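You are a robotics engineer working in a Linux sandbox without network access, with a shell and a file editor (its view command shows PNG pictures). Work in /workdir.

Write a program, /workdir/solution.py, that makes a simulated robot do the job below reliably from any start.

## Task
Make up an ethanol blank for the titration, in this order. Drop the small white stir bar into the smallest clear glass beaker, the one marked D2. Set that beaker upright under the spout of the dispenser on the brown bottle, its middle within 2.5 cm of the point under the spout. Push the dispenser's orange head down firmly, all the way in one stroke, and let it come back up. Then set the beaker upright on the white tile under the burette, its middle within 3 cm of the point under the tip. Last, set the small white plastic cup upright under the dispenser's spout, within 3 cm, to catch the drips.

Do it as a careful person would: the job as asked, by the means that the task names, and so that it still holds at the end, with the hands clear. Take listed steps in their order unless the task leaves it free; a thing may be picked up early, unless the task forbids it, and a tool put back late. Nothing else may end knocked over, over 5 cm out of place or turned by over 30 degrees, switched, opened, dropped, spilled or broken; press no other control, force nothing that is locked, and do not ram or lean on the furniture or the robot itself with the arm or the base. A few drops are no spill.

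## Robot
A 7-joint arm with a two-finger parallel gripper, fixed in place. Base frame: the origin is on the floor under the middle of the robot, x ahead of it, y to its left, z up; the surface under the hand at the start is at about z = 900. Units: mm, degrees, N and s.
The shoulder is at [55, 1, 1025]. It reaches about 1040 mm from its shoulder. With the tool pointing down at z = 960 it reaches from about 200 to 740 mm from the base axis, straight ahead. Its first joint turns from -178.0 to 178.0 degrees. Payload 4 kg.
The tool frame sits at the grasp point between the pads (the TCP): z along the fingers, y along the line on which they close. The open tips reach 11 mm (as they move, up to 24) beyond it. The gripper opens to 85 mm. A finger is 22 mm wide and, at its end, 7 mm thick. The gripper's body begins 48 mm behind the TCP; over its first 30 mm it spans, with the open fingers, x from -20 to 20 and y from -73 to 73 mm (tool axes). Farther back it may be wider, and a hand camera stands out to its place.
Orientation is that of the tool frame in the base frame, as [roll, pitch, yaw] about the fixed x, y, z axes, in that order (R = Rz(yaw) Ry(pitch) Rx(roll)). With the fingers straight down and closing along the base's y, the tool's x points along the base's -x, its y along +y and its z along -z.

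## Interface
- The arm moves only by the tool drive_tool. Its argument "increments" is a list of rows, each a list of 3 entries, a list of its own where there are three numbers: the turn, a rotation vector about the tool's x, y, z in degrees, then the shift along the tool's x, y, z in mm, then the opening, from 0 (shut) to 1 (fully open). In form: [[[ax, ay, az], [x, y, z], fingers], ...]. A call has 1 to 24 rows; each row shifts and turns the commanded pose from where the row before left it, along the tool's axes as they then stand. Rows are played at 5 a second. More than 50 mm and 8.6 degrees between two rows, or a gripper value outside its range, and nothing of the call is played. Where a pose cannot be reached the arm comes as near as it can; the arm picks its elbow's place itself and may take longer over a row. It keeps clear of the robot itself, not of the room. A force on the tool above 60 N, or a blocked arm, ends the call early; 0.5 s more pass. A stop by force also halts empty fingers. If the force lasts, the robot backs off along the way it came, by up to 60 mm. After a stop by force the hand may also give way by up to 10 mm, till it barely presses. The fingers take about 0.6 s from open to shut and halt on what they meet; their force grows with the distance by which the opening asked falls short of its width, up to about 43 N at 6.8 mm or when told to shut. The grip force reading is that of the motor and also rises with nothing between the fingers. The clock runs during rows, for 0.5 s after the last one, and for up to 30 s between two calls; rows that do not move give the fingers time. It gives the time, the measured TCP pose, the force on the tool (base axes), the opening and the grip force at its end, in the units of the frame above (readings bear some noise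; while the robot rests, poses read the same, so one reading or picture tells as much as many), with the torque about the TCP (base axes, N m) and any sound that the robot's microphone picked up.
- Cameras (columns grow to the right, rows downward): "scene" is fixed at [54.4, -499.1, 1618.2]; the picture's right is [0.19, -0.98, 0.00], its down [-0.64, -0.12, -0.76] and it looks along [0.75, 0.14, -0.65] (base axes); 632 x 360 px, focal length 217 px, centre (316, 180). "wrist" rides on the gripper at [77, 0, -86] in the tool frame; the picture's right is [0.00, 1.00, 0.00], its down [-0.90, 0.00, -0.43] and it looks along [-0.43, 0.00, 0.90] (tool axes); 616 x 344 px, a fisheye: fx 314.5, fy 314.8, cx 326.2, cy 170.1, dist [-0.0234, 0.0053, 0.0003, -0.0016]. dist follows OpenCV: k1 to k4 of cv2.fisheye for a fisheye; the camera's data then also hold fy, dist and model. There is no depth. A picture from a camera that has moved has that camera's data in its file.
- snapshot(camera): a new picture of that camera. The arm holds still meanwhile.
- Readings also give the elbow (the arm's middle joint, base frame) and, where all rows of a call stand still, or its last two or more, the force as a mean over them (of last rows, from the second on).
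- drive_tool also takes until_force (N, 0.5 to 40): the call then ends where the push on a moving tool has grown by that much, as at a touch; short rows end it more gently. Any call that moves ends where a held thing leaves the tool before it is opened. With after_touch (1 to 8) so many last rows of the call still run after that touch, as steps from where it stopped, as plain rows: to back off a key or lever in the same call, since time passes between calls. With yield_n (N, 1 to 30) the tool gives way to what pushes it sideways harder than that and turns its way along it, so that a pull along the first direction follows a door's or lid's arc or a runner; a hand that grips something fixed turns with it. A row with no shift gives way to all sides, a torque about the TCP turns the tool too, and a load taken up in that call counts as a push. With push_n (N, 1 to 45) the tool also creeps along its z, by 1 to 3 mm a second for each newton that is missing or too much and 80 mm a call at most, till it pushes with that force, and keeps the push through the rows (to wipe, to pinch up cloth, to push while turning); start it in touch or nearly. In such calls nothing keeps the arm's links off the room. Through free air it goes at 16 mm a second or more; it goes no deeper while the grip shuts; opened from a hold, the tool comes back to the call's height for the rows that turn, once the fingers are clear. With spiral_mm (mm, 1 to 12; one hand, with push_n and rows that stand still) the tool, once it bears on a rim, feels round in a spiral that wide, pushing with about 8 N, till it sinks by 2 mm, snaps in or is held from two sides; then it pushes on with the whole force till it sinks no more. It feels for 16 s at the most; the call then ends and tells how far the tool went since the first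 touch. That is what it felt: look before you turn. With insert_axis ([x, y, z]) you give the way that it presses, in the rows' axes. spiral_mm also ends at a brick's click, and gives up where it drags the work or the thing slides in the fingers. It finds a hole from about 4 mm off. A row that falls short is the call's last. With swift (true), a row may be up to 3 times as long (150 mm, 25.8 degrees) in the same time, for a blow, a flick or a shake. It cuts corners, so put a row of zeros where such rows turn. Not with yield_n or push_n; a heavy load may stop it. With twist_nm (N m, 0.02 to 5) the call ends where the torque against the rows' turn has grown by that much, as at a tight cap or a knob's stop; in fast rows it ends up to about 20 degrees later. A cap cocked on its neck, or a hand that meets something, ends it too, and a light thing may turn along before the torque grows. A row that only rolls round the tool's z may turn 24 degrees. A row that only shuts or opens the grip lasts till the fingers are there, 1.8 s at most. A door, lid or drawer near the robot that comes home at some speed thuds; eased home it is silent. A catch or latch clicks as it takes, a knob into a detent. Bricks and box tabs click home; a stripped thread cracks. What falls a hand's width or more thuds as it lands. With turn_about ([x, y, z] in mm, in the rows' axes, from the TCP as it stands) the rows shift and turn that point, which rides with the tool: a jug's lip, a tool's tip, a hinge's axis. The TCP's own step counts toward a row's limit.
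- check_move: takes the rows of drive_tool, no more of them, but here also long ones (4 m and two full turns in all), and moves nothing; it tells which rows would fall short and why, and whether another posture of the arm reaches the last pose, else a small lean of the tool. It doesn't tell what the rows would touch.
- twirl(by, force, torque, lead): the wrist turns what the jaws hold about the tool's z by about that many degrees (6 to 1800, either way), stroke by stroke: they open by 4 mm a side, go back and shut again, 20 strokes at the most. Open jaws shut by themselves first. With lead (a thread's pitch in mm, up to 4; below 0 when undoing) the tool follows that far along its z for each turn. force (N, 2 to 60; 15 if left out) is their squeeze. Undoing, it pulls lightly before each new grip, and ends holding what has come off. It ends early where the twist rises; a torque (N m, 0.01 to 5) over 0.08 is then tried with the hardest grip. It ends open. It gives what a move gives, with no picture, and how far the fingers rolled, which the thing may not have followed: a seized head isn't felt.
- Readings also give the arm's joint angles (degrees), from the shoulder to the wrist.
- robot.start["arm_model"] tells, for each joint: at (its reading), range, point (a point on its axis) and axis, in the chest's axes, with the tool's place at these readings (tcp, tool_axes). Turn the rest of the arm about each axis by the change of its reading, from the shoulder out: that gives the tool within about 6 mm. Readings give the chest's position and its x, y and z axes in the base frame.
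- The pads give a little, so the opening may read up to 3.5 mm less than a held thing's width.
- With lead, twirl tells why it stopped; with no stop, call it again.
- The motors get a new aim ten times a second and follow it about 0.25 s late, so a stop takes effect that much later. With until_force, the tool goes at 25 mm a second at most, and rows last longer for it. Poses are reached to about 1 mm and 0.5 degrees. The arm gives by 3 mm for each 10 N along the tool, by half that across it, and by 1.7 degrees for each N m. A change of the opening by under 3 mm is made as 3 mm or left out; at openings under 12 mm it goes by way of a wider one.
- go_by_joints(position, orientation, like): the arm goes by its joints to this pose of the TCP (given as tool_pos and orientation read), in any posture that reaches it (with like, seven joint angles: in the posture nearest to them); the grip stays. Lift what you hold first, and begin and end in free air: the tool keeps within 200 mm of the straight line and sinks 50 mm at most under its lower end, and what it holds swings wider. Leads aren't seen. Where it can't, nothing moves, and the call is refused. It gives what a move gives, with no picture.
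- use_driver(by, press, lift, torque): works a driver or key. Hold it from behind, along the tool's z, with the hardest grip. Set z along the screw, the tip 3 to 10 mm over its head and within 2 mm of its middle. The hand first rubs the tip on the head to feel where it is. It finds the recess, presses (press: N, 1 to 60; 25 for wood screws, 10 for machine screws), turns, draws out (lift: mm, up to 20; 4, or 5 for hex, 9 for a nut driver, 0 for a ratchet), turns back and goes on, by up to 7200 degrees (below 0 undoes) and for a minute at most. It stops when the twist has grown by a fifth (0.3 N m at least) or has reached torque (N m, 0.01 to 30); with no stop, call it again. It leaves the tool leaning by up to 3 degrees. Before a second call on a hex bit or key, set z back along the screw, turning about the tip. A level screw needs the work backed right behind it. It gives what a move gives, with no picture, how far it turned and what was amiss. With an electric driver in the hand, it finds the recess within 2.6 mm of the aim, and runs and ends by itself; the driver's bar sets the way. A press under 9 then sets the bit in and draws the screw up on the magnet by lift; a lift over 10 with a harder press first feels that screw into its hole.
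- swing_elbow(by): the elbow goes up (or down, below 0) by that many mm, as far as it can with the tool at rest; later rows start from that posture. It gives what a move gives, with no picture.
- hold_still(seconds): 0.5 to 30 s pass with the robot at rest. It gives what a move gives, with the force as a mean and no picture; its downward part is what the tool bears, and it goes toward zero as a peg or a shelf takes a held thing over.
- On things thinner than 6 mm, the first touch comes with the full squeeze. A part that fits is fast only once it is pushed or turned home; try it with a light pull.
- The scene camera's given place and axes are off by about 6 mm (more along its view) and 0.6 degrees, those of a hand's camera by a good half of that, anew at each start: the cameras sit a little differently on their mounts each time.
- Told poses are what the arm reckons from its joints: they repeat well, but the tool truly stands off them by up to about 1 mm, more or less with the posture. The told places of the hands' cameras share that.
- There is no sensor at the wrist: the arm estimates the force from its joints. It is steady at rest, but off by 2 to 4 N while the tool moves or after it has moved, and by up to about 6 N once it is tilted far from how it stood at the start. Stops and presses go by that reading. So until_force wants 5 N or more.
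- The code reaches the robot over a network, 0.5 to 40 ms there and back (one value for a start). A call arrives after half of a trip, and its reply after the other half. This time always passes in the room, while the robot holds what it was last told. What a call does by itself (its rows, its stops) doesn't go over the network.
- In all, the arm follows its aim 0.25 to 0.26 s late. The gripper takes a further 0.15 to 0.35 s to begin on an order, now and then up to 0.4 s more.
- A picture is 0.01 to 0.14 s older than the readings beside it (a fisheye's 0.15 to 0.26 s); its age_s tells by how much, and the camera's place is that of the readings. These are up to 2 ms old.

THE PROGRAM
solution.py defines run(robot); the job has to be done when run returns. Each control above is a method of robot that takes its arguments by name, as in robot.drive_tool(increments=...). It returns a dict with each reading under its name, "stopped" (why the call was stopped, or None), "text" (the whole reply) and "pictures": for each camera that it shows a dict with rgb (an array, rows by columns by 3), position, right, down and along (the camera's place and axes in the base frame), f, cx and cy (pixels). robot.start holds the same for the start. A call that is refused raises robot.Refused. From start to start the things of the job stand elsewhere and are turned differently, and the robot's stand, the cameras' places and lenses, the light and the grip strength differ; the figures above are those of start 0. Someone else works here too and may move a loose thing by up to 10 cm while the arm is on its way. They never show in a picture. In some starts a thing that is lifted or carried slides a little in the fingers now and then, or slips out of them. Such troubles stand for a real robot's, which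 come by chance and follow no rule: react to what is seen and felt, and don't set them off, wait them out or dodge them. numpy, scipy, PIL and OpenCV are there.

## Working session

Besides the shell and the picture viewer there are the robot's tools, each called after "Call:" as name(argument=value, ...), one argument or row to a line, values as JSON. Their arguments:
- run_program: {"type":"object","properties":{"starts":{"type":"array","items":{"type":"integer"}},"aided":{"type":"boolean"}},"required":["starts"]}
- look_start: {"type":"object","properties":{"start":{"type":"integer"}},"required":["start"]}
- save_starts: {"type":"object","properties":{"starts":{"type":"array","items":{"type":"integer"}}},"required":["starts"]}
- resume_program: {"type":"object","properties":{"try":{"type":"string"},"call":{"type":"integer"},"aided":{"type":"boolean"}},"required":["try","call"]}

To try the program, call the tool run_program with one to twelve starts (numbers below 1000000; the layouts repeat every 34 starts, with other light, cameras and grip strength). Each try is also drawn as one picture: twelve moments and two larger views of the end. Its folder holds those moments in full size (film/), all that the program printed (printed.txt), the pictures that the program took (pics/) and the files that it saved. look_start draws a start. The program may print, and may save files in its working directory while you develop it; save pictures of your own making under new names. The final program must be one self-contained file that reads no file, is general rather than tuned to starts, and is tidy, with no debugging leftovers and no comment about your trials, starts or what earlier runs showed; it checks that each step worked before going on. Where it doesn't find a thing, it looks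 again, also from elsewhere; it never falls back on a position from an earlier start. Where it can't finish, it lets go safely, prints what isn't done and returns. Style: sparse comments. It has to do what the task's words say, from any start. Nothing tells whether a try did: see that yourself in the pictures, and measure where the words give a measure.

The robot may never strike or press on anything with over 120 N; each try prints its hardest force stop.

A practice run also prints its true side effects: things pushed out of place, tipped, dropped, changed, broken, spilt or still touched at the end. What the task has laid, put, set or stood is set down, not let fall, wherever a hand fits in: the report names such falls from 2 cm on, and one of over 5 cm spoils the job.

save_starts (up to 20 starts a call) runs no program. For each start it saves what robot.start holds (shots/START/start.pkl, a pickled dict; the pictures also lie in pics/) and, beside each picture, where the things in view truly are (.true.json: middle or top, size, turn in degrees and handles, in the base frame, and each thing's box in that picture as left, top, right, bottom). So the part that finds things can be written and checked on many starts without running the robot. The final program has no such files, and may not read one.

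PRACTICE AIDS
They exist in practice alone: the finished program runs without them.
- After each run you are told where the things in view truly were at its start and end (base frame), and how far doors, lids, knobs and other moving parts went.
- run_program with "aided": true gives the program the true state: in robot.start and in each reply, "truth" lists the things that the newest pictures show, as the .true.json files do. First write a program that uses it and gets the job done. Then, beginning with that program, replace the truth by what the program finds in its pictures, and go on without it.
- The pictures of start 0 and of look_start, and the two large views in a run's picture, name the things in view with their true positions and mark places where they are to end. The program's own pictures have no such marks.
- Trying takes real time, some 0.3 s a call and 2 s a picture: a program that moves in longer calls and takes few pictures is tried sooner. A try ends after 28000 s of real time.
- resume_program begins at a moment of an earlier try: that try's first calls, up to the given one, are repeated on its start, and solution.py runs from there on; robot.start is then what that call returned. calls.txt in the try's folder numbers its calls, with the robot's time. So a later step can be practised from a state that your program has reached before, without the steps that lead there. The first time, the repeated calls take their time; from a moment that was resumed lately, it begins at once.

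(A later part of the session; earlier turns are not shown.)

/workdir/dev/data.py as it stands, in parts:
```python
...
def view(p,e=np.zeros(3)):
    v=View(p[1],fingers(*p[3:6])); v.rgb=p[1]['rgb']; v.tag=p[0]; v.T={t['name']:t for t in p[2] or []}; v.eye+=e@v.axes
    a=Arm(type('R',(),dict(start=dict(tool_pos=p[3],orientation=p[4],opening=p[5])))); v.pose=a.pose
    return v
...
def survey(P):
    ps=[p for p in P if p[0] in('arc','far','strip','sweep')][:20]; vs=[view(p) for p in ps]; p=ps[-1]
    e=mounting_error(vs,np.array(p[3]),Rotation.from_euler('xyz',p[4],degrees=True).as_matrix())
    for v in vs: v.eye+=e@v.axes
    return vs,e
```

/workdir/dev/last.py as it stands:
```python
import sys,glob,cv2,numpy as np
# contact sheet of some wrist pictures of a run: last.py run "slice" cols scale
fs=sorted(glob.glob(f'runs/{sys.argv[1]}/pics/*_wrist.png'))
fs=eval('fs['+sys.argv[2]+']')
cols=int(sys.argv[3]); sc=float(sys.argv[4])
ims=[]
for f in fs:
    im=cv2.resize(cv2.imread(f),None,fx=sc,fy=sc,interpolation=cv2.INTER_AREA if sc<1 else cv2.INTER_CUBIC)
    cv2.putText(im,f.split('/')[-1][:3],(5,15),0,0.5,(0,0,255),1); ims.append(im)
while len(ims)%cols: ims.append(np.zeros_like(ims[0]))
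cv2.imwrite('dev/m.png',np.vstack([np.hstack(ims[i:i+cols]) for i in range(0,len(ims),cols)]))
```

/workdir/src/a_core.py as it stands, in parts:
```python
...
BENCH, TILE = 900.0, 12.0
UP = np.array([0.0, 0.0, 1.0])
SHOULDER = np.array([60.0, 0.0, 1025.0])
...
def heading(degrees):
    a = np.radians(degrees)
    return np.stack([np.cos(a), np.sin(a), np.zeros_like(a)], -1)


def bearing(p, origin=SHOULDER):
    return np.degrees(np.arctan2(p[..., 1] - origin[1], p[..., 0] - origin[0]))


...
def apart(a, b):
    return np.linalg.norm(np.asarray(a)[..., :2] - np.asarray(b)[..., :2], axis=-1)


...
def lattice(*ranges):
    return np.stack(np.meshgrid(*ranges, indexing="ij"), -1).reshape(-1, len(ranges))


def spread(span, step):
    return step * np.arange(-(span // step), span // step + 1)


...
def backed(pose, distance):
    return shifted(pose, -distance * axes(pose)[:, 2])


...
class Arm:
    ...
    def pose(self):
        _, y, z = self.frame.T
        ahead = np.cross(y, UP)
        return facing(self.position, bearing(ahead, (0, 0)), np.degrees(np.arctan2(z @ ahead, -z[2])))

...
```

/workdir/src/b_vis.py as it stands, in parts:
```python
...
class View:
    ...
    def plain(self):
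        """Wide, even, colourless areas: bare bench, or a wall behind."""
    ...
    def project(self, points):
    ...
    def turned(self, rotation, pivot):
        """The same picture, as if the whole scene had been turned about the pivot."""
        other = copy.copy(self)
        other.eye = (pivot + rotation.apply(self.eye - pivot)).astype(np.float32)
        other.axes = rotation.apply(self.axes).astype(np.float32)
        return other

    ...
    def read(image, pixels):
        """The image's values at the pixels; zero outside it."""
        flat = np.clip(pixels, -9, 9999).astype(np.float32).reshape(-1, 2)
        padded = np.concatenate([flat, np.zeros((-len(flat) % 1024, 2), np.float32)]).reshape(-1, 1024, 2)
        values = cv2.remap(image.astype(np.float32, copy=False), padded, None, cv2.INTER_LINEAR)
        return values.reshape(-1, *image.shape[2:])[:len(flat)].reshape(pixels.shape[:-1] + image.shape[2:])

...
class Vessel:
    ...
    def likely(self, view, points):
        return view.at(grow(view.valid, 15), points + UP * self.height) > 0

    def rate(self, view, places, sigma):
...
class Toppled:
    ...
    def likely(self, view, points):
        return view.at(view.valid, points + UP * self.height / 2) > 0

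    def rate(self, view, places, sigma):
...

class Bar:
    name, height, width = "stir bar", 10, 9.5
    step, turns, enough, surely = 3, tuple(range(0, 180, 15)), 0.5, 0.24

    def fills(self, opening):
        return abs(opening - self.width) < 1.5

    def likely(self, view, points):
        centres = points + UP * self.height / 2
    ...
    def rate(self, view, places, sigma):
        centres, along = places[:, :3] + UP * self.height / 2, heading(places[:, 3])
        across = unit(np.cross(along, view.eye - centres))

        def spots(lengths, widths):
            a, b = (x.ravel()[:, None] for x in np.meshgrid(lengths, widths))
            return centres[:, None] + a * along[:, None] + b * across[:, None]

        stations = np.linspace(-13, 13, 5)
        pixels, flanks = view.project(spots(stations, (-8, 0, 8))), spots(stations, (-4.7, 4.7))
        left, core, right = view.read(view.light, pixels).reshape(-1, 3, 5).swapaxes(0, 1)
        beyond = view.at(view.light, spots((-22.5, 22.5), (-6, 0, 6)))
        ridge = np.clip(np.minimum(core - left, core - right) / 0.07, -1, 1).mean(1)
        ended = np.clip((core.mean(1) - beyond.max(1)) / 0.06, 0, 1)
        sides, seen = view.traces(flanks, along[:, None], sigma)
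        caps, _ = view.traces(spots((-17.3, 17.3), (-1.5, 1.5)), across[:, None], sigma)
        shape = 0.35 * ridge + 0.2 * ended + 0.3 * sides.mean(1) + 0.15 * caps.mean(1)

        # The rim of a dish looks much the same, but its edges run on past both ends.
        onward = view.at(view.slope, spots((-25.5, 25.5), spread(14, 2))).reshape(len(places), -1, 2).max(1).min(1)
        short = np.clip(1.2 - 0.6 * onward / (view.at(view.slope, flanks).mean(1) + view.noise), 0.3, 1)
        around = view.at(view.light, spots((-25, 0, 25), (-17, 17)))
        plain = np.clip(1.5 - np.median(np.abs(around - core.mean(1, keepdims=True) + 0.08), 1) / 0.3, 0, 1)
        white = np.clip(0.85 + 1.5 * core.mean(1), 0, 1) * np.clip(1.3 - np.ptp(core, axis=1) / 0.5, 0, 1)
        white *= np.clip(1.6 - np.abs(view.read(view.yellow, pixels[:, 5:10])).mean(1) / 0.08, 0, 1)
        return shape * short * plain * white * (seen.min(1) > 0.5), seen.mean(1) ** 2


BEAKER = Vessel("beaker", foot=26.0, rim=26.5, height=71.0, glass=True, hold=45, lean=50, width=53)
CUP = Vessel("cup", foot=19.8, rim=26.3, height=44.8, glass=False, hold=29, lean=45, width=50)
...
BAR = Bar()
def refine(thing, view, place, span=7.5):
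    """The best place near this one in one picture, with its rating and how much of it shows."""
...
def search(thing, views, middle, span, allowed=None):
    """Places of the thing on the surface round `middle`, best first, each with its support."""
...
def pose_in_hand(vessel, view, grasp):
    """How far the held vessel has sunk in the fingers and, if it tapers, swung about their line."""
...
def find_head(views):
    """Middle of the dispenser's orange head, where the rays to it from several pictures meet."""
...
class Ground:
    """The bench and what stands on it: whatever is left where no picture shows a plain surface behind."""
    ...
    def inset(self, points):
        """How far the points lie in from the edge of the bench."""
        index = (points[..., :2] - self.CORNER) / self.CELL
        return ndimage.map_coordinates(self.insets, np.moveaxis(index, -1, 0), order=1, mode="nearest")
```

View /workdir/dev/m.png

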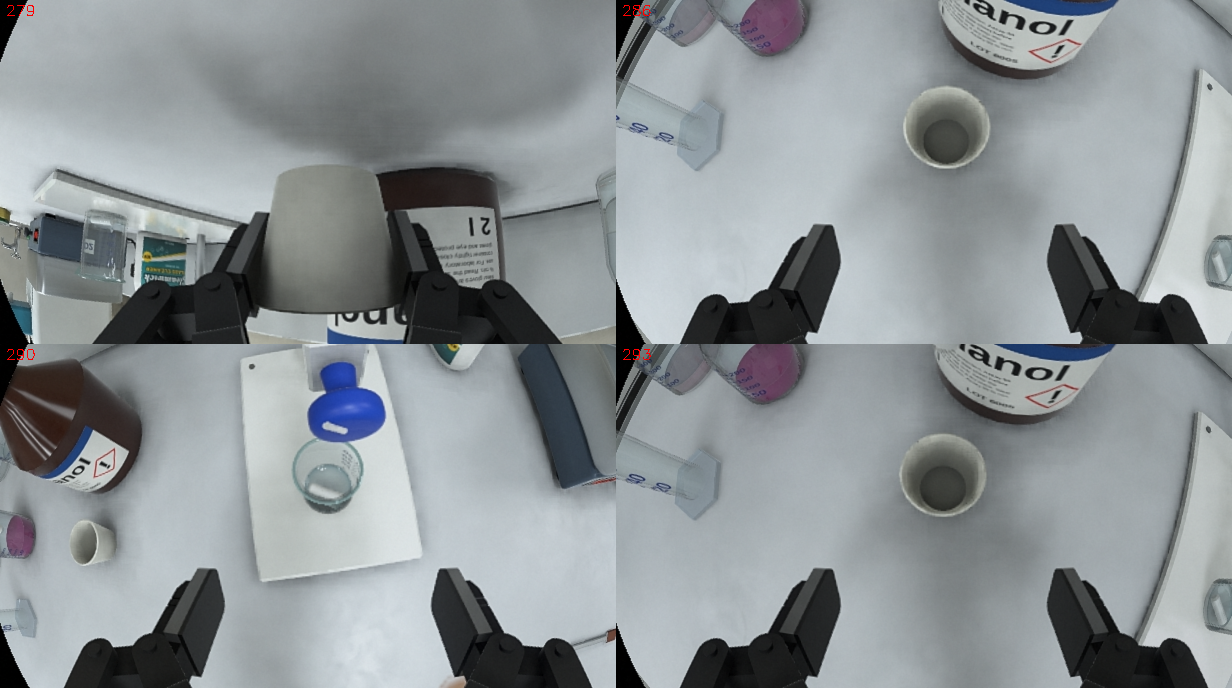

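```bash
cd /workdir && python dev/last.py 028_start200 "21:" 8 0.3 && cp dev/m.png dev/m1.png && python dev/last.py 028_start211 "21:" 8 0.3 && cat dev/moves.py && python dev/moves.py 019 020 021 022 023 024 025 026 2>&1 | tail -40
```

```text
import sys,re,glob,numpy as np
for f in sorted(sum([glob.glob(f'runs/{a}*/log.txt') for a in sys.argv[1:]],[])):
    T={}; call=''; prev=''; ctx=''
    for l in open(f):
        if l.startswith('  #'): prev,call=call,l
        elif not l.startswith(('  ','<')): ctx=l.strip()
        m=re.match(r'\s+~ (.*?) (\[[^]]*\]) tilt (\S+) yaw (\S+) rel \[(.*)\]',l)
        if m:
            n=m.group(1); c=np.array(eval(m.group(2))); rel=np.array([float(x) for x in m.group(5).split()])
            if n in T and np.linalg.norm(c-T[n][0])>4 and np.linalg.norm(rel)>60 and not(n=='stir bar' and c[2]>906):
                print(f[5:17],n,T[n][0],'->',c,'d=%.0f'%np.linalg.norm(c-T[n][0]),'rel',rel,'|',ctx[:30],'|',re.sub(r' open.*','',prev.strip()),re.sub(r' open.*','',call.strip()))
            T[n]=(c,rel)
020_start41/ beaker [ 310. -880.  948.] -> [209. 306. 936.] d=1190 rel [-70. 779. -81.] | > find stir bar | #70 swing_elbow t=86.1 [249.8, -212.4, 1063.3] #71 drive_tool t=89.1 [279.0, -473.7, 1016.5]
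020_start41/ beaker [209. 306. 936.] -> [ 290. -650.  948.] d=960 rel [  11. -177.  -69.] | > find stir bar | #70 swing_elbow t=86.1 [249.8, -212.4, 1063.3] #71 drive_tool t=89.1 [279.0, -473.7, 1016.5]
020_start41/ beaker [ 290. -650.  948.] -> [ 310. -880.  948.] d=231 rel [  31. -407.  -69.] | > find stir bar | #70 swing_elbow t=86.1 [249.8, -212.4, 1063.3] #71 drive_tool t=89.1 [279.0, -473.7, 1016.5]
020_start41/ beaker [ 310. -880.  948.] -> [209. 306. 936.] d=1190 rel [-70. 779. -81.] | > pick_bar [306.4, -494.7, 900 | #71 drive_tool t=89.1 [279.0, -473.7, 1016.5] #74 drive_tool t=91.6 [279.1, -473.2, 1016.8]
020_start41/ beaker [209. 306. 936.] -> [ 290. -650.  948.] d=960 rel [  11. -177.  -69.] | > pick_bar [306.4, -494.7, 900 | #71 drive_tool t=89.1 [279.0, -473.7, 1016.5] #74 drive_tool t=91.6 [279.1, -473.2, 1016.8]
020_start41/ beaker [ 290. -650.  948.] -> [ 310. -880.  948.] d=231 rel [  31. -407.  -69.] | > pick_bar [306.4, -494.7, 900 | #71 drive_tool t=89.1 [279.0, -473.7, 1016.5] #74 drive_tool t=91.6 [279.1, -473.2, 1016.8]
020_start41/ beaker [ 310. -880.  948.] -> [209. 306. 936.] d=1190 rel [-98. 801. -65.] | > pick_bar [306.4, -494.7, 900 | #74 drive_tool t=91.6 [279.1, -473.2, 1016.8] #75 drive_tool t=93.7 [306.8, -495.0, 1001.3]
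020_start41/ beaker [209. 306. 936.] -> [ 290. -650.  948.] d=960 rel [ -17. -155.  -53.] | > pick_bar [306.4, -494.7, 900 | #74 drive_tool t=91.6 [279.1, -473.2, 1016.8] #75 drive_tool t=93.7 [306.8, -495.0, 1001.3]
020_start41/ beaker [ 290. -650.  948.] -> [ 310. -880.  948.] d=231 rel [   3. -385.  -53.] | > pick_bar [306.4, -494.7, 900 | #74 drive_tool t=91.6 [279.1, -473.2, 1016.8] #75 drive_tool t=93.7 [306.8, -495.0, 1001.3]
020_start41/ beaker [ 310. -880.  948.] -> [209. 306. 936.] d=1190 rel [-98. 801. -65.] | > pick_bar [306.4, -494.7, 900 | #74 drive_tool t=91.6 [279.1, -473.2, 1016.8] #75 drive_tool t=93.7 [306.8, -495.0, 1001.3]
020_start41/ beaker [209. 306. 936.] -> [ 290. -650.  948.] d=960 rel [ -17. -155.  -53.] | > pick_bar [306.4, -494.7, 900 | #74 drive_tool t=91.6 [279.1, -473.2, 1016.8] #75 drive_tool t=93.7 [306.8, -495.0, 1001.3]
020_start41/ beaker [ 290. -650.  948.] -> [ 310. -880.  948.] d=231 rel [   3. -385.  -53.] | > pick_bar [306.4, -494.7, 900 | #74 drive_tool t=91.6 [279.1, -473.2, 1016.8] #75 drive_tool t=93.7 [306.8, -495.0, 1001.3]
020_start41/ beaker [ 310. -880.  948.] -> [209. 306. 936.] d=1190 rel [-98. 801. -65.] | > pick_bar [306.4, -494.7, 900 | #74 drive_tool t=91.6 [279.1, -473.2, 1016.8] #75 drive_tool t=93.7 [306.8, -495.0, 1001.3]
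020_start41/ beaker [209. 306. 936.] -> [ 290. -650.  948.] d=960 rel [ -17. -155.  -53.] | > pick_bar [306.4, -494.7, 900 | #74 drive_tool t=91.6 [279.1, -473.2, 1016.8] #75 drive_tool t=93.7 [306.8, -495.0, 1001.3]
020_start41/ beaker [ 290. -650.  948.] -> [ 310. -880.  948.] d=231 rel [   3. -385.  -53.] | > pick_bar [306.4, -494.7, 900 | #74 drive_tool t=91.6 [279.1, -473.2, 1016.8] #75 drive_tool t=93.7 [306.8, -495.0, 1001.3]
020_start41/ beaker [ 310. -880.  948.] -> [209. 306. 936.] d=1190 rel [-98. 792.  -3.] | > pick_bar [306.4, -494.7, 900 | #75 drive_tool t=93.7 [306.8, -495.0, 1001.3] #78 drive_tool t=96.4 [307.3, -485.7, 939.4]
020_start41/ beaker [209. 306. 936.] -> [ 290. -650.  948.] d=960 rel [ -17. -164.    9.] | > pick_bar [306.4, -494.7, 900 | #75 drive_tool t=93.7 [306.8, -495.0, 1001.3] #78 drive_tool t=96.4 [307.3, -485.7, 939.4]
020_start41/ beaker [ 290. -650.  948.] -> [ 310. -880.  948.] d=231 rel [   3. -394.    9.] | > pick_bar [306.4, -494.7, 900 | #75 drive_tool t=93.7 [306.8, -495.0, 1001.3] #78 drive_tool t=96.4 [307.3, -485.7, 939.4]
020_start41/ beaker [ 310. -880.  948.] -> [209. 306. 936.] d=1190 rel [-98. 793.   8.] | > pick_bar [306.4, -494.7, 900 | #78 drive_tool t=96.4 [307.3, -485.7, 939.4] #79 drive_tool t=97.8 [307.4, -486.8, 927.5]
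020_start41/ beaker [209. 306. 936.] -> [ 290. -650.  948.] d=960 rel [ -17. -163.   20.] | > pick_bar [306.4, -494.7, 900 | #78 drive_tool t=96.4 [307.3, -485.7, 939.4] #79 drive_tool t=97.8 [307.4, -486.8, 927.5]
020_start41/ beaker [ 290. -650.  948.] -> [ 310. -880.  948.] d=231 rel [   3. -393.   20.] | > pick_bar [306.4, -494.7, 900 | #78 drive_tool t=96.4 [307.3, -485.7, 939.4] #79 drive_tool t=97.8 [307.4, -486.8, 927.5]
020_start41/ beaker [ 310. -880.  948.] -> [209. 306. 936.] d=1190 rel [-99. 793.   6.] | > pick_bar [306.4, -494.7, 900 | #79 drive_tool t=97.8 [307.4, -486.8, 927.5] #80 drive_tool t=98.9 [307.8, -487.3, 929.6]
020_start41/ beaker [209. 306. 936.] -> [ 290. -650.  948.] d=960 rel [ -18. -163.   18.] | > pick_bar [306.4, -494.7, 900 | #79 drive_tool t=97.8 [307.4, -486.8, 927.5] #80 drive_tool t=98.9 [307.8, -487.3, 929.6]
020_start41/ beaker [ 290. -650.  948.] -> [ 310. -880.  948.] d=231 rel [   2. -393.   18.] | > pick_bar [306.4, -494.7, 900 | #79 drive_tool t=97.8 [307.4, -486.8, 927.5] #80 drive_tool t=98.9 [307.8, -487.3, 929.6]
020_start41/ beaker [ 310. -880.  948.] -> [209. 306. 936.] d=1190 rel [-96. 792. -86.] | > pick_bar [306.4, -494.7, 900 | #80 drive_tool t=98.9 [307.8, -487.3, 929.6] #81 drive_tool t=100.8 [305.3, -485.9, 1021.8]
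020_start41/ beaker [209. 306. 936.] -> [ 290. -650.  948.] d=960 rel [ -15. -164.  -74.] | > pick_bar [306.4, -494.7, 900 | #80 drive_tool t=98.9 [307.8, -487.3, 929.6] #81 drive_tool t=100.8 [305.3, -485.9, 1021.8]
020_start41/ beaker [ 290. -650.  948.] -> [ 310. -880.  948.] d=231 rel [   5. -394.  -74.] | > pick_bar [306.4, -494.7, 900 | #80 drive_tool t=98.9 [307.8, -487.3, 929.6] #81 drive_tool t=100.8 [305.3, -485.9, 1021.8]
020_start41/ beaker [ 310. -880.  948.] -> [209. 306. 936.] d=1190 rel [-109.  642. -138.] | > lower_bar | #81 drive_tool t=100.8 [305.3, -485.9, 1021.8] #82 drive_tool t=103.6 [318.1, -336.2, 1074.4]
020_start41/ beaker [209. 306. 936.] -> [ 290. -650.  948.] d=960 rel [ -28. -314. -126.] | > lower_bar | #81 drive_tool t=100.8 [305.3, -485.9, 1021.8] #82 drive_tool t=103.6 [318.1, -336.2, 1074.4]
020_start41/ beaker [ 290. -650.  948.] -> [209. 306. 936.] d=960 rel [ -71.  468. -128.] | > lower_bar | #82 drive_tool t=103.6 [318.1, -336.2, 1074.4] #83 drive_tool t=106.0 [280.2, -161.9, 1063.8]
020_start41/ beaker [209. 306. 936.] -> [189. 357. 936.] d=55 rel [ -19.   52. -101.] | > lower_bar | #86 drive_tool t=112.5 [207.7, 305.2, 1037.2] #87 drive_tool t=113.6 [207.7, 305.1, 1037.3]
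020_start45/ beaker [293. 200. 936.] -> [359. 233. 936.] d=74 rel [184.  15. -82.] | > find stir bar | #65 drive_tool t=77.4 [260.3, 171.1, 1049.6] #68 drive_tool t=79.9 [175.5, 217.7, 1017.6]
021_start53/ sample cup [362. -11. 923.] -> [413. -65. 923.] d=74 rel [  80. -107.  -68.] | > transfer cup [614.4, -234.9, | #195 drive_tool t=247.0 [325.4, 15.7, 1012.5] #196 drive_tool t=249.3 [332.5, 41.7, 991.2]
021_start60/ sample cup [413. 149. 948.] -> [393. 191. 923.] d=53 rel [-64.  34. -32.] | > > carry arr | #212 drive_tool t=262.8 [410.8, 150.3, 956.6] #215 drive_tool t=265.2 [457.3, 156.6, 955.1]
025_start76/ sample cup [259. -58. 923.] -> [ 220. -107.  923.] d=63 rel [-88. -87. -68.] | > transfer cup [542.3, -235.1, | #192 drive_tool t=247.1 [289.3, 16.7, 1001.2] #193 drive_tool t=249.4 [308.3, -20.0, 991.3]
025_start77/ sample cup [351.  11. 923.] -> [322. -67. 923.] d=83 rel [-122.  -84.  -78.] | > transfer beaker [540.2, -230 | #110 drive_tool t=135.1 [376.1, 13.2, 1019.1] #111 drive_tool t=137.4 [444.1, 17.5, 1001.5]
025_start80/ sample cup [ 116. -526.  923.] -> [  40. -495.  923.] d=82 rel [-76.  32.  -8.] | > transfer cup [544.8, -303.5, | #230 drive_tool t=301.1 [76.5, -479.6, 991.2] #233 drive_tool t=304.6 [116.2, -526.9, 931.1]
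025_start82/ beaker [377.  19. 936.] -> [320. -58. 936.] d=96 rel [-150. -102.  -82.] | > find stir bar | #66 drive_tool t=85.3 [334.3, 15.5, 1048.9] #69 drive_tool t=88.2 [470.1, 44.3, 1018.5]
026_start88/ beaker [356.  35. 936.] -> [334. -17. 936.] d=56 rel [-202.  -89.  -82.] | > find stir bar | #66 drive_tool t=83.3 [312.9, 30.8, 1049.2] #69 drive_tool t=86.6 [536.3, 71.9, 1018.3]
026_start95/ sample cup [286. 283. 923.] -> [250. 358. 923.] d=83 rel [ 21.  53. -68.] | > transfer cup [494.7, 170.5,  | #199 drive_tool t=249.4 [244.1, 279.2, 1013.0] #200 drive_tool t=251.5 [228.6, 305.0, 991.0]
```

View /workdir/dev/m1.png

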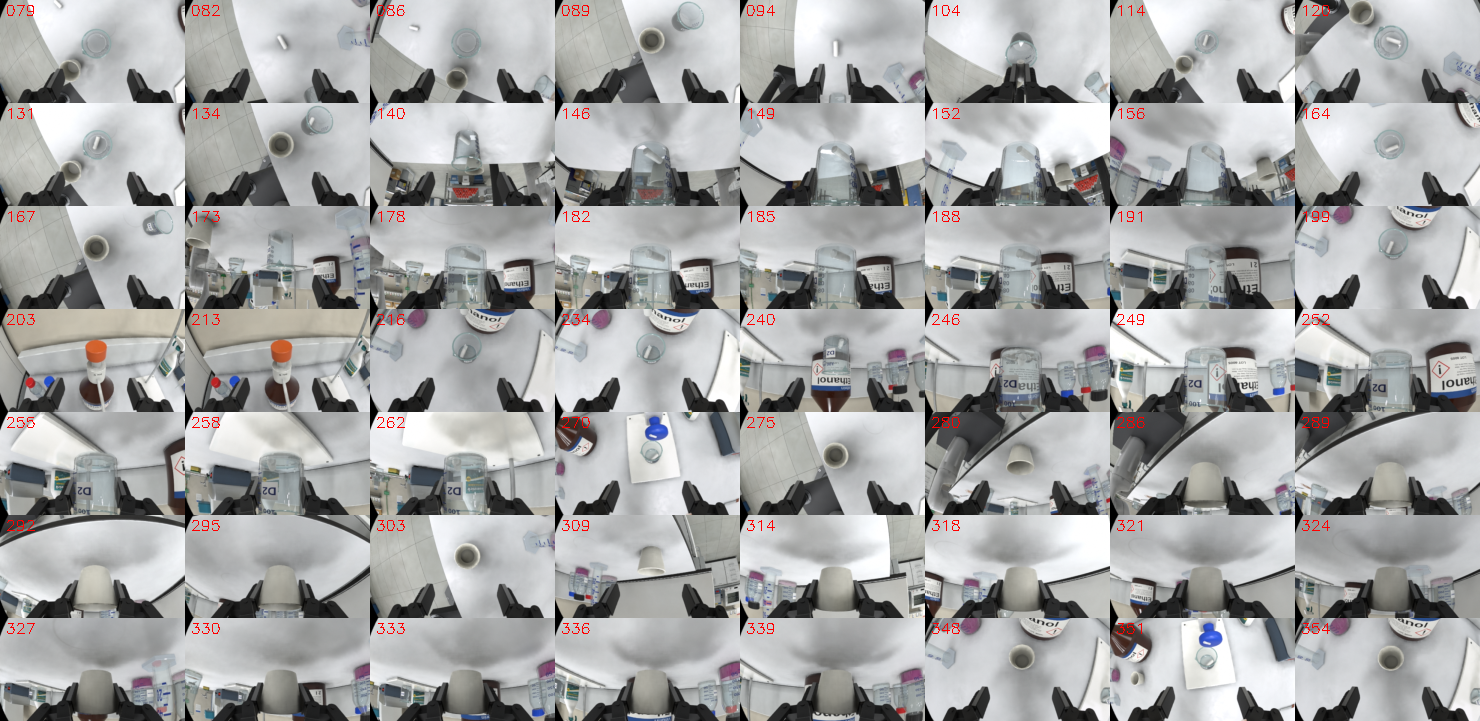

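View /workdir/dev/m.png

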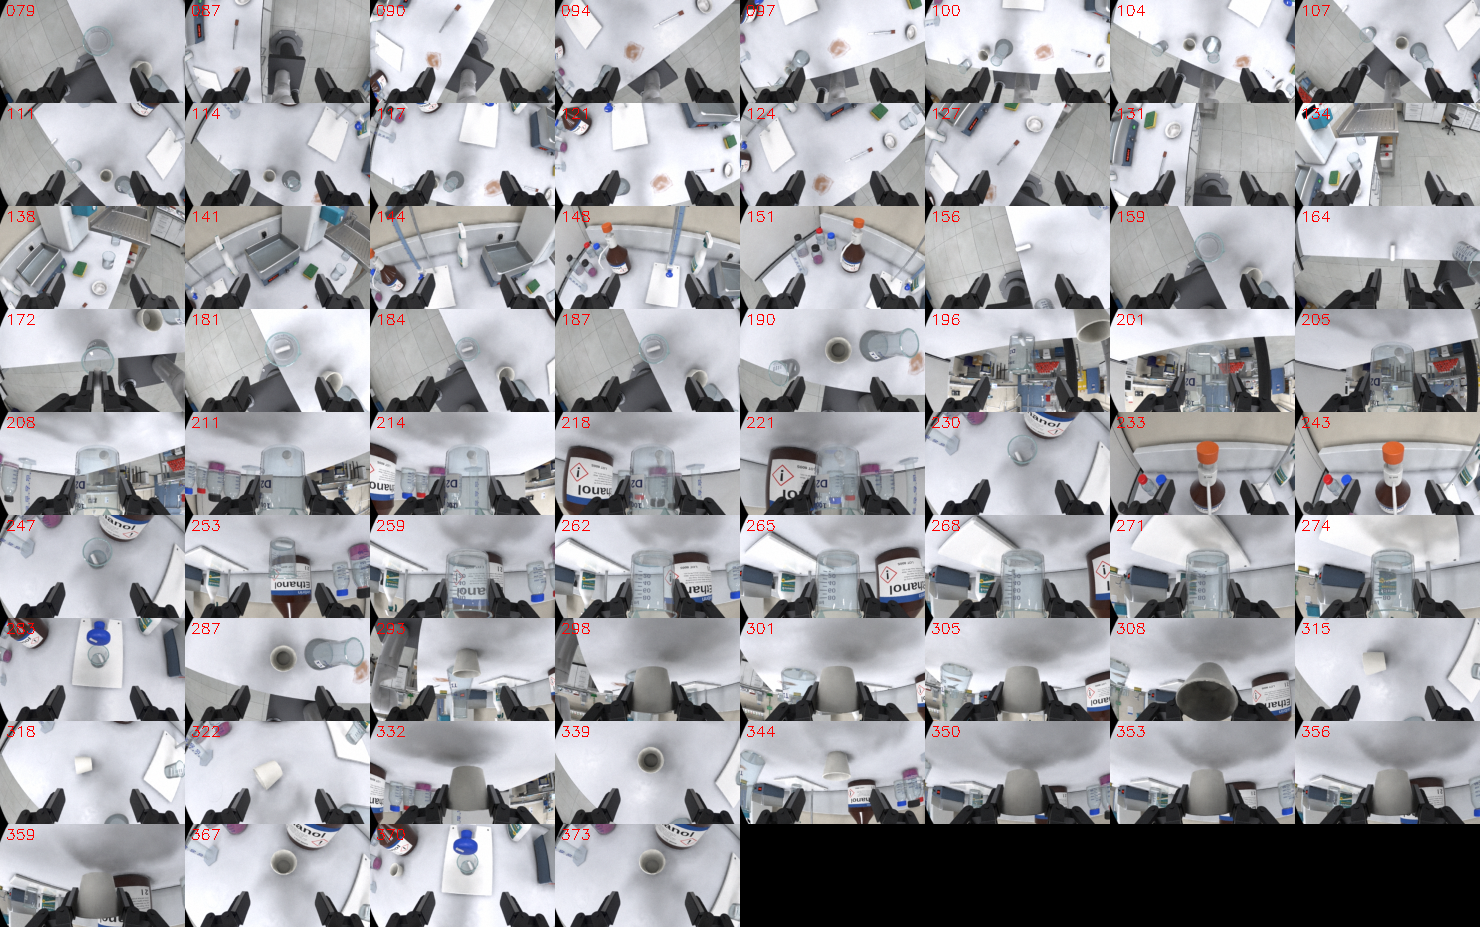

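```bash
cd /workdir && cat runs/028_start211/pics/308_wrist.json; echo; cat dev/replay.py; cat dev/data.py; python - <<'E'
import cv2,numpy as np
ims=[cv2.imread(f'runs/028_start211/pics/{n:03d}_wrist.png') for n in (305,308,315,156)]
cv2.imwrite('dev/m.png',np.vstack([np.hstack(ims[:2]),np.hstack(ims[2:])]))
E
sed -n 268,285p runs/028_start211/calls.txt
```

```text
{"position": [354.5, 346.8, 961.6], "right": [0.6804, 0.7329, -0.0013], "down": [0.2465, -0.2272, 0.9422], "along": [0.6901, -0.6413, -0.3352], "f": 314.5, "cx": 326.2, "cy": 170.1, "fy": 314.8, "dist": [-0.0234, 0.0053, 0.0003, -0.0016], "model": "fisheye", "age_s": 0.216}
exec(open('dev/data.py').read())
class Fake:
    Refused=RuntimeError
    def __init__(s,p): s.start={'tool_pos':p[3],'orientation':p[4],'opening':p[5]}
def surveyed(name):
    P=pickle.load(open(glob.glob(f'runs/{name}/pics.pkl')[0],'rb'))
    ps=[p for p in P if p[0]=='sweep'][:20]; vs=[view(p) for p in ps]
    job=Job(Fake(ps[-1])); it=iter([vs[:7],vs[7:14],vs[14:]]); job.sweep=lambda *a:next(it)
    assert job.survey()
    return job,P
import pickle,glob,numpy as np,cv2,sys
exec(open('src/a_core.py').read()+open('src/b_vis.py').read()+open('src/c_job.py').read())
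def fingers(pos,ori,opening):
    R=Rotation.from_euler('xyz',ori,degrees=True).as_matrix(); s=hand_spheres(opening)[:34]
    return np.column_stack([np.array(pos)+s[:,:3]@R.T,s[:,3]])
def runs(pat='runs/010*'):
    for f in sorted(glob.glob(pat+'/pics.pkl')):
        yield f.split('/')[1],pickle.load(open(f,'rb'))
def view(p,e=np.zeros(3)):
    v=View(p[1],fingers(*p[3:6])); v.rgb=p[1]['rgb']; v.tag=p[0]; v.T={t['name']:t for t in p[2] or []}; v.eye+=e@v.axes
    a=Arm(type('R',(),dict(start=dict(tool_pos=p[3],orientation=p[4],opening=p[5])))); v.pose=a.pose
    return v
def truth(P):
    T={}
    for p in P:
        for t in p[2] or []:
            if t['name']!='beaker' or t['size'][2]<80: T.setdefault(t['name'],t)
    return T
def survey(P):
    ps=[p for p in P if p[0] in('arc','far','strip','sweep')][:20]; vs=[view(p) for p in ps]; p=ps[-1]
    e=mounting_error(vs,np.array(p[3]),Rotation.from_euler('xyz',p[4],degrees=True).as_matrix())
    for v in vs: v.eye+=e@v.axes
    return vs,e
268 333.9 s drive_tool
269 335.0 s hold_still
270 335.0 s snapshot
271 336.7 s drive_tool
272 337.7 s hold_still
273 337.8 s snapshot
274 339.7 s drive_tool
275 341.5 s drive_tool
276 343.7 s drive_tool
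277 345.8 s drive_tool
278 347.8 s drive_tool
279 348.8 s hold_still
280 348.9 s snapshot
281 350.1 s drive_tool
282 351.2 s hold_still
283 351.2 s snapshot
284 357.2 s drive_tool
285 358.3 s hold_still
```

View /workdir/dev/m.png

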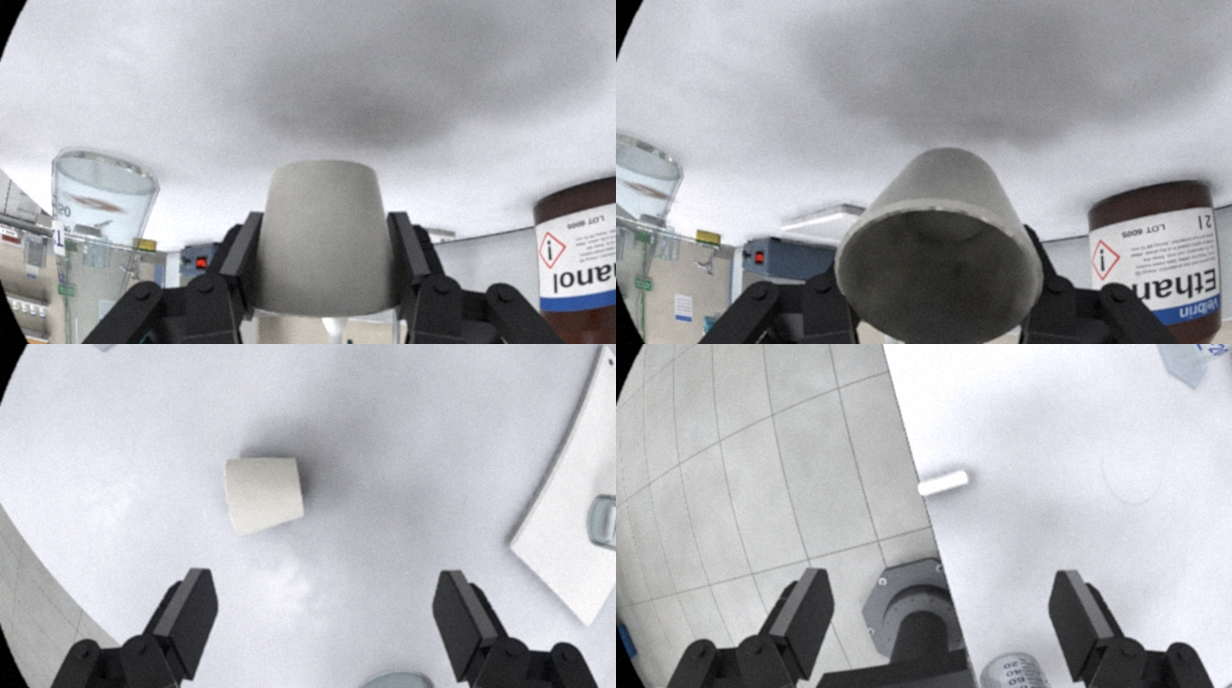

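```bash
cd /workdir && cat > dev/plain.py <<'E'
exec(open('dev/data.py').read())
import json
CAM=np.array([[0,1,0],[-0.9018,0,-0.4321],[-0.4321,0,0.9018]])
def load(run,n,opening=85):
    f=f'runs/{run}/pics/{n:03d}_wrist'
    p=json.load(open(f+'.json')); p['rgb']=cv2.imread(f+'.png')[:,:,::-1].copy()
    A=np.array([p['right'],p['down'],p['along']]); R=A.T@CAM
    pos=np.array(p['position'])-R@[77,0,-86]
    return ('x',p,None,pos,Rotation.from_matrix(R).as_euler('xyz',degrees=True),opening)
def numbers(run): return [int(f.split('/')[-1][:3]) for f in sorted(glob.glob(f'runs/{run}/pics/*_wrist.png'))]
E
cat > dev/v36.py <<'E'
exec(open('dev/plain.py').read())
run='028_start211'
N=numbers(run)[1:]
ps=[load(run,n) for n in N[:20]]; vs,e=survey([('sweep',)+p[1:] for p in ps]); print(e)
for n in (298,301,305,308):
    v=view(load(run,n,50),e); print(n,v.pose.round(1),pose_in_hand(CUP,v,v.pose))
v=view(load(run,308,50),e); grasp=v.pose; vessel=CUP
ahead = heading(bearing(grasp) + grasp[3])
shifts = lattice(spread(24, 3), np.arange(-42, 30, 3))
places = np.zeros((len(shifts), 4))
places[:, :3] = backed(grasp, -3)[:3] + shifts[:, :1] * ahead + (shifts[:, 1:] - vessel.hold) * UP
for tilt in range(-102,103,6):
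    rotation = Rotation.from_rotvec(tilt * np.cross(UP, ahead), degrees=True)
    rating, cover = vessel.rate(v.turned(rotation, grasp[:3]), places, 3.0)
    s=rating*np.sqrt(cover); i=s.argmax(); print(tilt,round(s[i],2),shifts[i],round(cover[i],2))
# bar
ground=Ground(vs); head=find_head(vs[14:])
f=search(BAR,vs[:14],np.append(SHOULDER[:2],BENCH),740,lambda c:(ground.inset(c)>-12)&(apart(c,head)>85))
for s,p in f: print(round(s,2),p.round())
tp=np.array([197,473,900,1.]); print(ground.inset(tp[None]))
for v in vs[:14]:
    p,r,c=refine(BAR,v,tp); print(p.round(),round(r,2),round(c,2),BAR.likely(v,tp[None,:3]),v.project(tp[:3]).round())
E
python dev/v36.py
```

```text
[ 0.54205063 -1.47424815  6.7787893 ]
298 [279.8 190.  955.  259.3  45.1] (np.int64(0), 0)
301 [333.  215.9 955.4 266.7  44.6] (np.int64(0), 0)
305 [385.9 242.1 956.  273.8  45.2] (np.int64(3), 0)
308 [438.9 268.4 954.9 281.8  44.8] (np.int64(-9), 42)
-102 nan [  3 -42] nan
-96 nan [ -6 -42] nan
-90 nan [-18 -42] nan
-84 nan [-24 -42] nan
-78 nan [-24 -42] nan
-72 nan [-24 -42] nan
-66 0.12 [ 6 -6] 0.52
-60 0.17 [ 3 -6] 0.51
-54 0.12 [24 27] 0.38
-48 0.15 [24 24] 0.38
-42 0.18 [ 18 -12] 0.7
-36 0.19 [ 15 -12] 0.7
-30 0.19 [ 15 -12] 0.7
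-24 0.18 [ 15 -12] 0.67
-18 0.22 [24 12] 0.48
-12 0.22 [18  9] 0.33
-6 0.26 [24  6] 0.49
0 0.29 [24  9] 0.34
6 0.29 [21  9] 0.25
12 0.25 [ 3 15] 0.18
18 0.24 [-15   6] 0.46
24 0.26 [-18   9] 0.38
30 0.27 [-15   6] 0.41
36 0.3 [-21  15] 0.35
42 0.36 [-18   9] 0.48
48 0.33 [-18   9] 0.54
54 0.3 [-12 -24] 0.74
60 0.26 [-15 -30] 0.75
66 0.26 [-3  0] 0.27
72 0.28 [-18 -24] 0.74
78 0.31 [-18 -18] 0.71
84 0.32 [-21 -21] 0.72
90 0.33 [-24 -21] 0.71
96 0.3 [-21 -12] 0.71
102 0.28 [ -6 -30] 0.46
-0.32 [ 301. -508.  900.   68.]
-0.39 [194. 475. 900.   1.]
-0.39 [210. 317. 900.  22.]
-0.57 [ 306. -498.  900.   76.]
-0.71 [ 291. -523.  900.   64.]
-0.84 [ 239. -466.  900.   -0.]
-0.85 [292. 170. 900.  -3.]
-0.85 [289. 192. 900.  85.]
-0.88 [741. -53. 900. -10.]
-0.97 [ 281. -125.  900.  115.]
[17.]
[186. 462. 900. -13.] 0.0 0.0 [False] [229. 399.]
[186. 462. 900. -13.] 0.0 0.0 [False] [170. 365.]
[186. 462. 900. -13.] -0.0 0.0 [False] [118. 314.]
[194. 479. 900.  15.] 0.37 1.0 [ True] [ 86. 249.]
[194. 474. 900.  -9.] 0.56 1.0 [ True] [ 80. 164.]
[194. 474. 900.   5.] 0.32 1.0 [ True] [120.  73.]
[186. 467. 900.  -3.] -0.0 0.9 [ True] [220.  -0.]
[194. 473. 900.   3.] 0.22 1.0 [ True] [232. 103.]
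[194. 474. 900.  -1.] 0.53 1.0 [ True] [148. 152.]
[194. 477. 900.  -1.] 0.58 1.0 [ True] [ 90. 221.]
[203. 483. 900.   7.] 0.18 0.98 [ True] [ 69. 301.]
[186. 462. 900. -13.] 0.0 0.0 [False] [ 87. 391.]
[186. 462. 900. -13.] 0.0 0.0 [False] [139. 468.]
[186. 462. 900. -13.] 0.0 0.0 [False] [215. 517.]<string>:471: RuntimeWarning: invalid value encountered in divide
```

```bash
cd /workdir && cat dev/margins.py; python dev/margins.py 019 020 021 022 024 025 026 2>&1 | cut -c1-200 | tail -110
```

```text
import sys,glob,re,numpy as np
out=[]
for f in sorted(sum([glob.glob(f'runs/{a}*/log.txt') for a in sys.argv[1:]],[])):
    L=open(f).read().splitlines()
    i=[k for k,l in enumerate(L) if l.startswith('dispense')]
    if not i: continue
    D=[]
    for l in L[i[0]:]:
        m=re.match(r'  #\d+ drive_tool t=\S+ (\[[^]]*\]) open (\S+) \S+ F (\[[^]]*\])',l)
        if m and float(m.group(2))<5: D.append((eval(m.group(1)),eval(m.group(3))))
        if l.startswith('move'): break
    a,b=D[-3],D[-2]
    i=[k for k,l in enumerate(L) if 'bar_is_in' in l and l.startswith('>')]
    sup=[re.search(r'= \(\(?(-?[\d.]+)?',l).group(1) for l in L[i[0]:i[0]+25] if 'search stir' in l][:3]
    # weakest accepted close look per thing
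    weak={}
    for k,l in enumerate(L):
        m=re.search(r'search (beaker|cup|stir bar) = \(\((-?[\d.]+)',l)
        if m and any('find =' in x for x in L[k+1:k+3]):
            nx=L[k+1]
            if 'find =' in nx:
                v=float(m.group(2)); p=re.search(r'search \w+ = \(\((-?[\d.]+)',L[k-1])
                if p: v=max(v,float(p.group(1)))
                weak[m.group(1)]=min(weak.get(m.group(1),9),v)
    sp=[re.search(r'find_spout = (.*) \[',l).group(1) for l in L if 'find_spout =' in l]
    print(f[5:17],'depth %.0f push %.0f'%(a[0][2]-b[0][2],b[1][2]-a[1][2]),'in',sup,weak)
019_start24/ depth 46 push 30 in ['0.44'] {'beaker': 0.13, 'stir bar': 0.43, 'cup': 0.2}
019_start25/ depth 47 push 24 in ['0.41'] {'beaker': 0.23, 'stir bar': 0.44, 'cup': 0.2}
019_start27/ depth 46 push 30 in ['0.35'] {'beaker': 0.18, 'stir bar': 0.44, 'cup': 0.16}
019_start28/ depth 46 push 29 in ['0.44'] {'beaker': 0.16, 'stir bar': 0.41, 'cup': 0.15}
019_start30/ depth 46 push 30 in ['0.31'] {'beaker': 0.23, 'stir bar': 0.43, 'cup': 0.15}
019_start31/ depth 46 push 28 in ['0.45'] {'beaker': 0.15, 'stir bar': 0.45, 'cup': 0.17}
019_start32/ depth 49 push 21 in ['0.36'] {'beaker': 0.13, 'stir bar': 0.41, 'cup': 0.18}
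019_start33/ depth 47 push 28 in ['0.19'] {'beaker': 0.15, 'stir bar': 0.43, 'cup': 0.19}
020_start40/ depth 48 push 27 in ['0.28'] {'beaker': 0.17, 'stir bar': 0.41, 'cup': 0.16}
020_start41/ depth 46 push 24 in ['-0.12', '-0.09', '-0.03'] {'beaker': 0.17, 'stir bar': 0.28, 'cup': 0.27}
020_start42/ depth 47 push 24 in ['0.40'] {'beaker': 0.18, 'stir bar': 0.41, 'cup': 0.15}
020_start43/ depth 46 push 25 in ['0.41'] {'beaker': 0.12, 'stir bar': 0.42, 'cup': 0.18}
020_start44/ depth 49 push 23 in ['0.40'] {'beaker': 0.21, 'stir bar': 0.41, 'cup': 0.17}
020_start45/ depth 46 push 31 in ['0.41'] {'beaker': 0.25, 'stir bar': 0.42, 'cup': 0.19}
020_start46/ depth 49 push 22 in ['0.43'] {'beaker': 0.24, 'stir bar': 0.41, 'cup': 0.2}
020_start47/ depth 47 push 26 in [None, '0.01'] {'beaker': 0.18, 'stir bar': 0.4, 'cup': 0.15}
020_start48/ depth 45 push 30 in ['0.48'] {'beaker': 0.2, 'stir bar': 0.45, 'cup': 0.26}
020_start49/ depth 46 push 25 in ['0.40'] {'beaker': 0.19, 'stir bar': 0.44, 'cup': 0.18}
020_start50/ depth 46 push 22 in ['0.39'] {'beaker': 0.15, 'stir bar': 0.47, 'cup': 0.25}
020_start51/ depth 45 push 24 in ['0.37'] {'beaker': 0.19, 'stir bar': 0.41, 'cup': 0.21}
021_start41/ depth 47 push 25 in [] {'beaker': 0.14, 'stir bar': 0.3, 'cup': 0.16}
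021_start52/ depth 44 push 29 in [] {'beaker': 0.16, 'stir bar': 0.43, 'cup': 0.18}
021_start53/ depth 47 push 24 in [] {'beaker': 0.18, 'stir bar': 0.39, 'cup': 0.15}
021_start54/ depth 48 push 26 in [] {'beaker': 0.17, 'stir bar': 0.46, 'cup': 0.18}
021_start55/ depth 49 push 25 in [] {'beaker': 0.21, 'stir bar': 0.42, 'cup': 0.16}
021_start56/ depth 50 push 25 in [] {'beaker': 0.13, 'stir bar': 0.47, 'cup': 0.14}
021_start57/ depth 46 push 26 in [] {'beaker': 0.17, 'stir bar': 0.41, 'cup': 0.13}
021_start58/ depth 47 push 27 in [] {'beaker': 0.17, 'stir bar': 0.39, 'cup': 0.13}
021_start59/ depth 46 push 23 in [] {'beaker': 0.1, 'stir bar': 0.4, 'cup': 0.14}
021_start60/ depth 47 push 22 in [] {'beaker': 0.21, 'stir bar': 0.44, 'cup': 0.17}
024_start60/ depth 47 push 23 in [] {'beaker': 0.19, 'stir bar': 0.44, 'cup': 0.27}
024_start61/ depth 47 push 31 in [] {'beaker': 0.22, 'stir bar': 0.42, 'cup': 0.26}
024_start62/ depth 47 push 24 in [] {'beaker': 0.13, 'stir bar': 0.41, 'cup': 0.26}
024_start63/ depth 47 push 21 in [] {'beaker': 0.24, 'stir bar': 0.43, 'cup': 0.26}
024_start64/ depth 46 push 27 in [] {'beaker': 0.18, 'stir bar': 0.38, 'cup': 0.31}
024_start65/ depth 48 push 23 in [] {'beaker': 0.15, 'stir bar': 0.41, 'cup': 0.24}
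024_start66/ depth 48 push 22 in [] {'beaker': 0.12, 'stir bar': 0.4, 'cup': 0.28}
024_start67/ depth 48 push 26 in [] {'beaker': 0.2, 'stir bar': 0.43, 'cup': 0.29}
024_start68/ depth 46 push 22 in [] {'beaker': 0.14, 'stir bar': 0.31, 'cup': 0.21}
024_start69/ depth 46 push 32 in [] {'beaker': 0.13, 'stir bar': 0.42, 'cup': 0.24}
024_start70/ depth 46 push 23 in [] {'beaker': 0.13, 'stir bar': 0.35, 'cup': 0.26}
024_start71/ depth 48 push 23 in [] {'beaker': 0.13, 'stir bar': 0.38, 'cup': 0.26}
025_start72/ depth 47 push 23 in [] {'beaker': 0.2, 'stir bar': 0.43, 'cup': 0.32}
025_start73/ depth 46 push 25 in [] {'beaker': 0.2, 'stir bar': 0.41, 'cup': 0.19}
025_start74/ depth 48 push 27 in [] {'beaker': 0.22, 'stir bar': 0.38, 'cup': 0.3}
025_start75/ depth 45 push 24 in [] {'beaker': 0.15, 'stir bar': 0.34, 'cup': 0.29}
025_start76/ depth 47 push 27 in [] {'beaker': 0.09, 'stir bar': 0.38, 'cup': 0.22}
025_start77/ depth 47 push 24 in [] {'beaker': 0.16, 'stir bar': 0.38, 'cup': 0.26}
025_start78/ depth 47 push 28 in [] {'beaker': 0.15, 'stir bar': 0.4, 'cup': 0.22}
025_start79/ depth 45 push 30 in [] {'beaker': 0.17, 'stir bar': 0.38, 'cup': 0.11}
025_start80/ depth 48 push 22 in [] {'beaker': 0.18, 'stir bar': 0.37, 'cup': 0.27}
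025_start81/ depth 47 push 27 in [] {'beaker': 0.21, 'stir bar': 0.44, 'cup': 0.24}
025_start82/ depth 46 push 26 in [] {'beaker': 0.18, 'stir bar': 0.44, 'cup': 0.27}
025_start83/ depth 47 push 25 in [] {'beaker': 0.14, 'stir bar': 0.46, 'cup': 0.21}
026_start84/ depth 46 push 24 in [] {'beaker': 0.16, 'stir bar': 0.45, 'cup': 0.24}
026_start85/ depth 46 push 24 in [] {'beaker': 0.19, 'stir bar': 0.4, 'cup': 0.28}
026_start86/ depth 48 push 25 in [] {'beaker': 0.19, 'stir bar': 0.43, 'cup': 0.22}
026_start87/ depth 50 push 22 in [] {'beaker': 0.16, 'stir bar': 0.4, 'cup': 0.25}
026_start88/ depth 46 push 27 in [] {'beaker': 0.13, 'stir bar': 0.43, 'cup': 0.25}
026_start89/ depth 48 push 27 in [] {'beaker': 0.21, 'stir bar': 0.42, 'cup': 0.26}
026_start90/ depth 45 push 30 in [] {'beaker': 0.19, 'stir bar': 0.47, 'cup': 0.34}
026_start91/ depth 46 push 25 in [] {'beaker': 0.13, 'stir bar': 0.38, 'cup': 0.18}
026_start92/ depth 44 push 31 in [] {'beaker': 0.13, 'stir bar': 0.4, 'cup': 0.23}
026_start93/ depth 46 push 24 in [] {'beaker': 0.15, 'stir bar': 0.43, 'cup': 0.28}
026_start94/ depth 48 push 23 in [] {'beaker': 0.19, 'stir bar': 0.42, 'cup': 0.27}
026_start95/ depth 46 push 35 in [] {'beaker': 0.19, 'stir bar': 0.44, 'cup': 0.27}
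```

```bash
cd /workdir && cat > dev/v37.py <<'E'
src=open('src/a_core.py').read()+open('src/b_vis.py').read()+open('src/c_job.py').read()
exec(open('dev/plain.py').read())
import inspect
s=open('src/b_vis.py').read()
body=s[s.index('class Bar:'):s.index('BEAKER = Vessel')].replace('class Bar','class Bar2').replace('return shape * short * plain * white * (seen.min(1) > 0.5), seen.mean(1) ** 2','return dict(ridge=ridge,ended=ended,sides=sides.mean(1),caps=caps.mean(1),short=short,plain=plain,white=white,core=core.mean(1))')
exec(body)
run='028_start211'
N=numbers(run)[1:]
ps=[load(run,n) for n in N[:20]]; vs,e=survey([('sweep',)+p[1:] for p in ps])
tp=np.array([197,473,900,1.])
crops=[]
for v in vs[3:11]+[view(load(run,156),e)]:
    p,r,c=refine(BAR,v,tp); print(p.round(),round(r,2),round(c,2),{k:round(float(x[0]),2) for k,x in Bar2().rate(v,p[None],1.2).items()})
    u,w=v.project(tp[:3]+5*UP).astype(int); im=cv2.copyMakeBorder(v.rgb,50,50,50,50,0)[w+10:w+90,u+10:u+90]
    crops.append(cv2.resize(im,(240,240),interpolation=cv2.INTER_CUBIC))
crops.append(crops[0]*0)
cv2.imwrite('dev/m.png',np.vstack([np.hstack(crops[:5]),np.hstack(crops[5:])])[:,:,::-1])
E
python dev/v37.py
```

```text
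[194. 479. 900.  15.] 0.37 1.0 {'ridge': 0.58, 'ended': 0.0, 'sides': 0.49, 'caps': 0.14, 'short': 1.0, 'plain': 1.0, 'white': 1.0, 'core': 0.18}
[194. 474. 900.  -9.] 0.56 1.0 {'ridge': 0.64, 'ended': 0.92, 'sides': 0.51, 'caps': 0.02, 'short': 1.0, 'plain': 1.0, 'white': 1.0, 'core': 0.18}
[194. 474. 900.   5.] 0.32 1.0 {'ridge': 0.47, 'ended': 0.0, 'sides': 0.43, 'caps': 0.21, 'short': 1.0, 'plain': 1.0, 'white': 1.0, 'core': 0.22}
[186. 467. 900.  -3.] -0.0 0.9 {'ridge': -0.63, 'ended': 0.0, 'sides': 0.13, 'caps': -0.14, 'short': 0.68, 'plain': 1.0, 'white': 0.9, 'core': 0.06}
[194. 473. 900.   3.] 0.22 1.0 {'ridge': 0.18, 'ended': 0.0, 'sides': 0.41, 'caps': 0.32, 'short': 0.95, 'plain': 1.0, 'white': 1.0, 'core': 0.23}
[194. 474. 900.  -1.] 0.53 1.0 {'ridge': 0.6, 'ended': 0.39, 'sides': 0.69, 'caps': 0.25, 'short': 1.0, 'plain': 1.0, 'white': 1.0, 'core': 0.23}
[194. 477. 900.  -1.] 0.58 1.0 {'ridge': 0.71, 'ended': 0.76, 'sides': 0.54, 'caps': 0.15, 'short': 1.0, 'plain': 1.0, 'white': 1.0, 'core': 0.21}
[203. 483. 900.   7.] 0.18 0.98 {'ridge': 0.24, 'ended': 0.03, 'sides': 0.29, 'caps': -0.01, 'short': 1.0, 'plain': 1.0, 'white': 1.0, 'core': 0.19}
[195. 472. 900.   1.] 0.9 1.0 {'ridge': 1.0, 'ended': 1.0, 'sides': 0.76, 'caps': 0.8, 'short': 1.0, 'plain': 1.0, 'white': 1.0, 'core': 0.22}
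```

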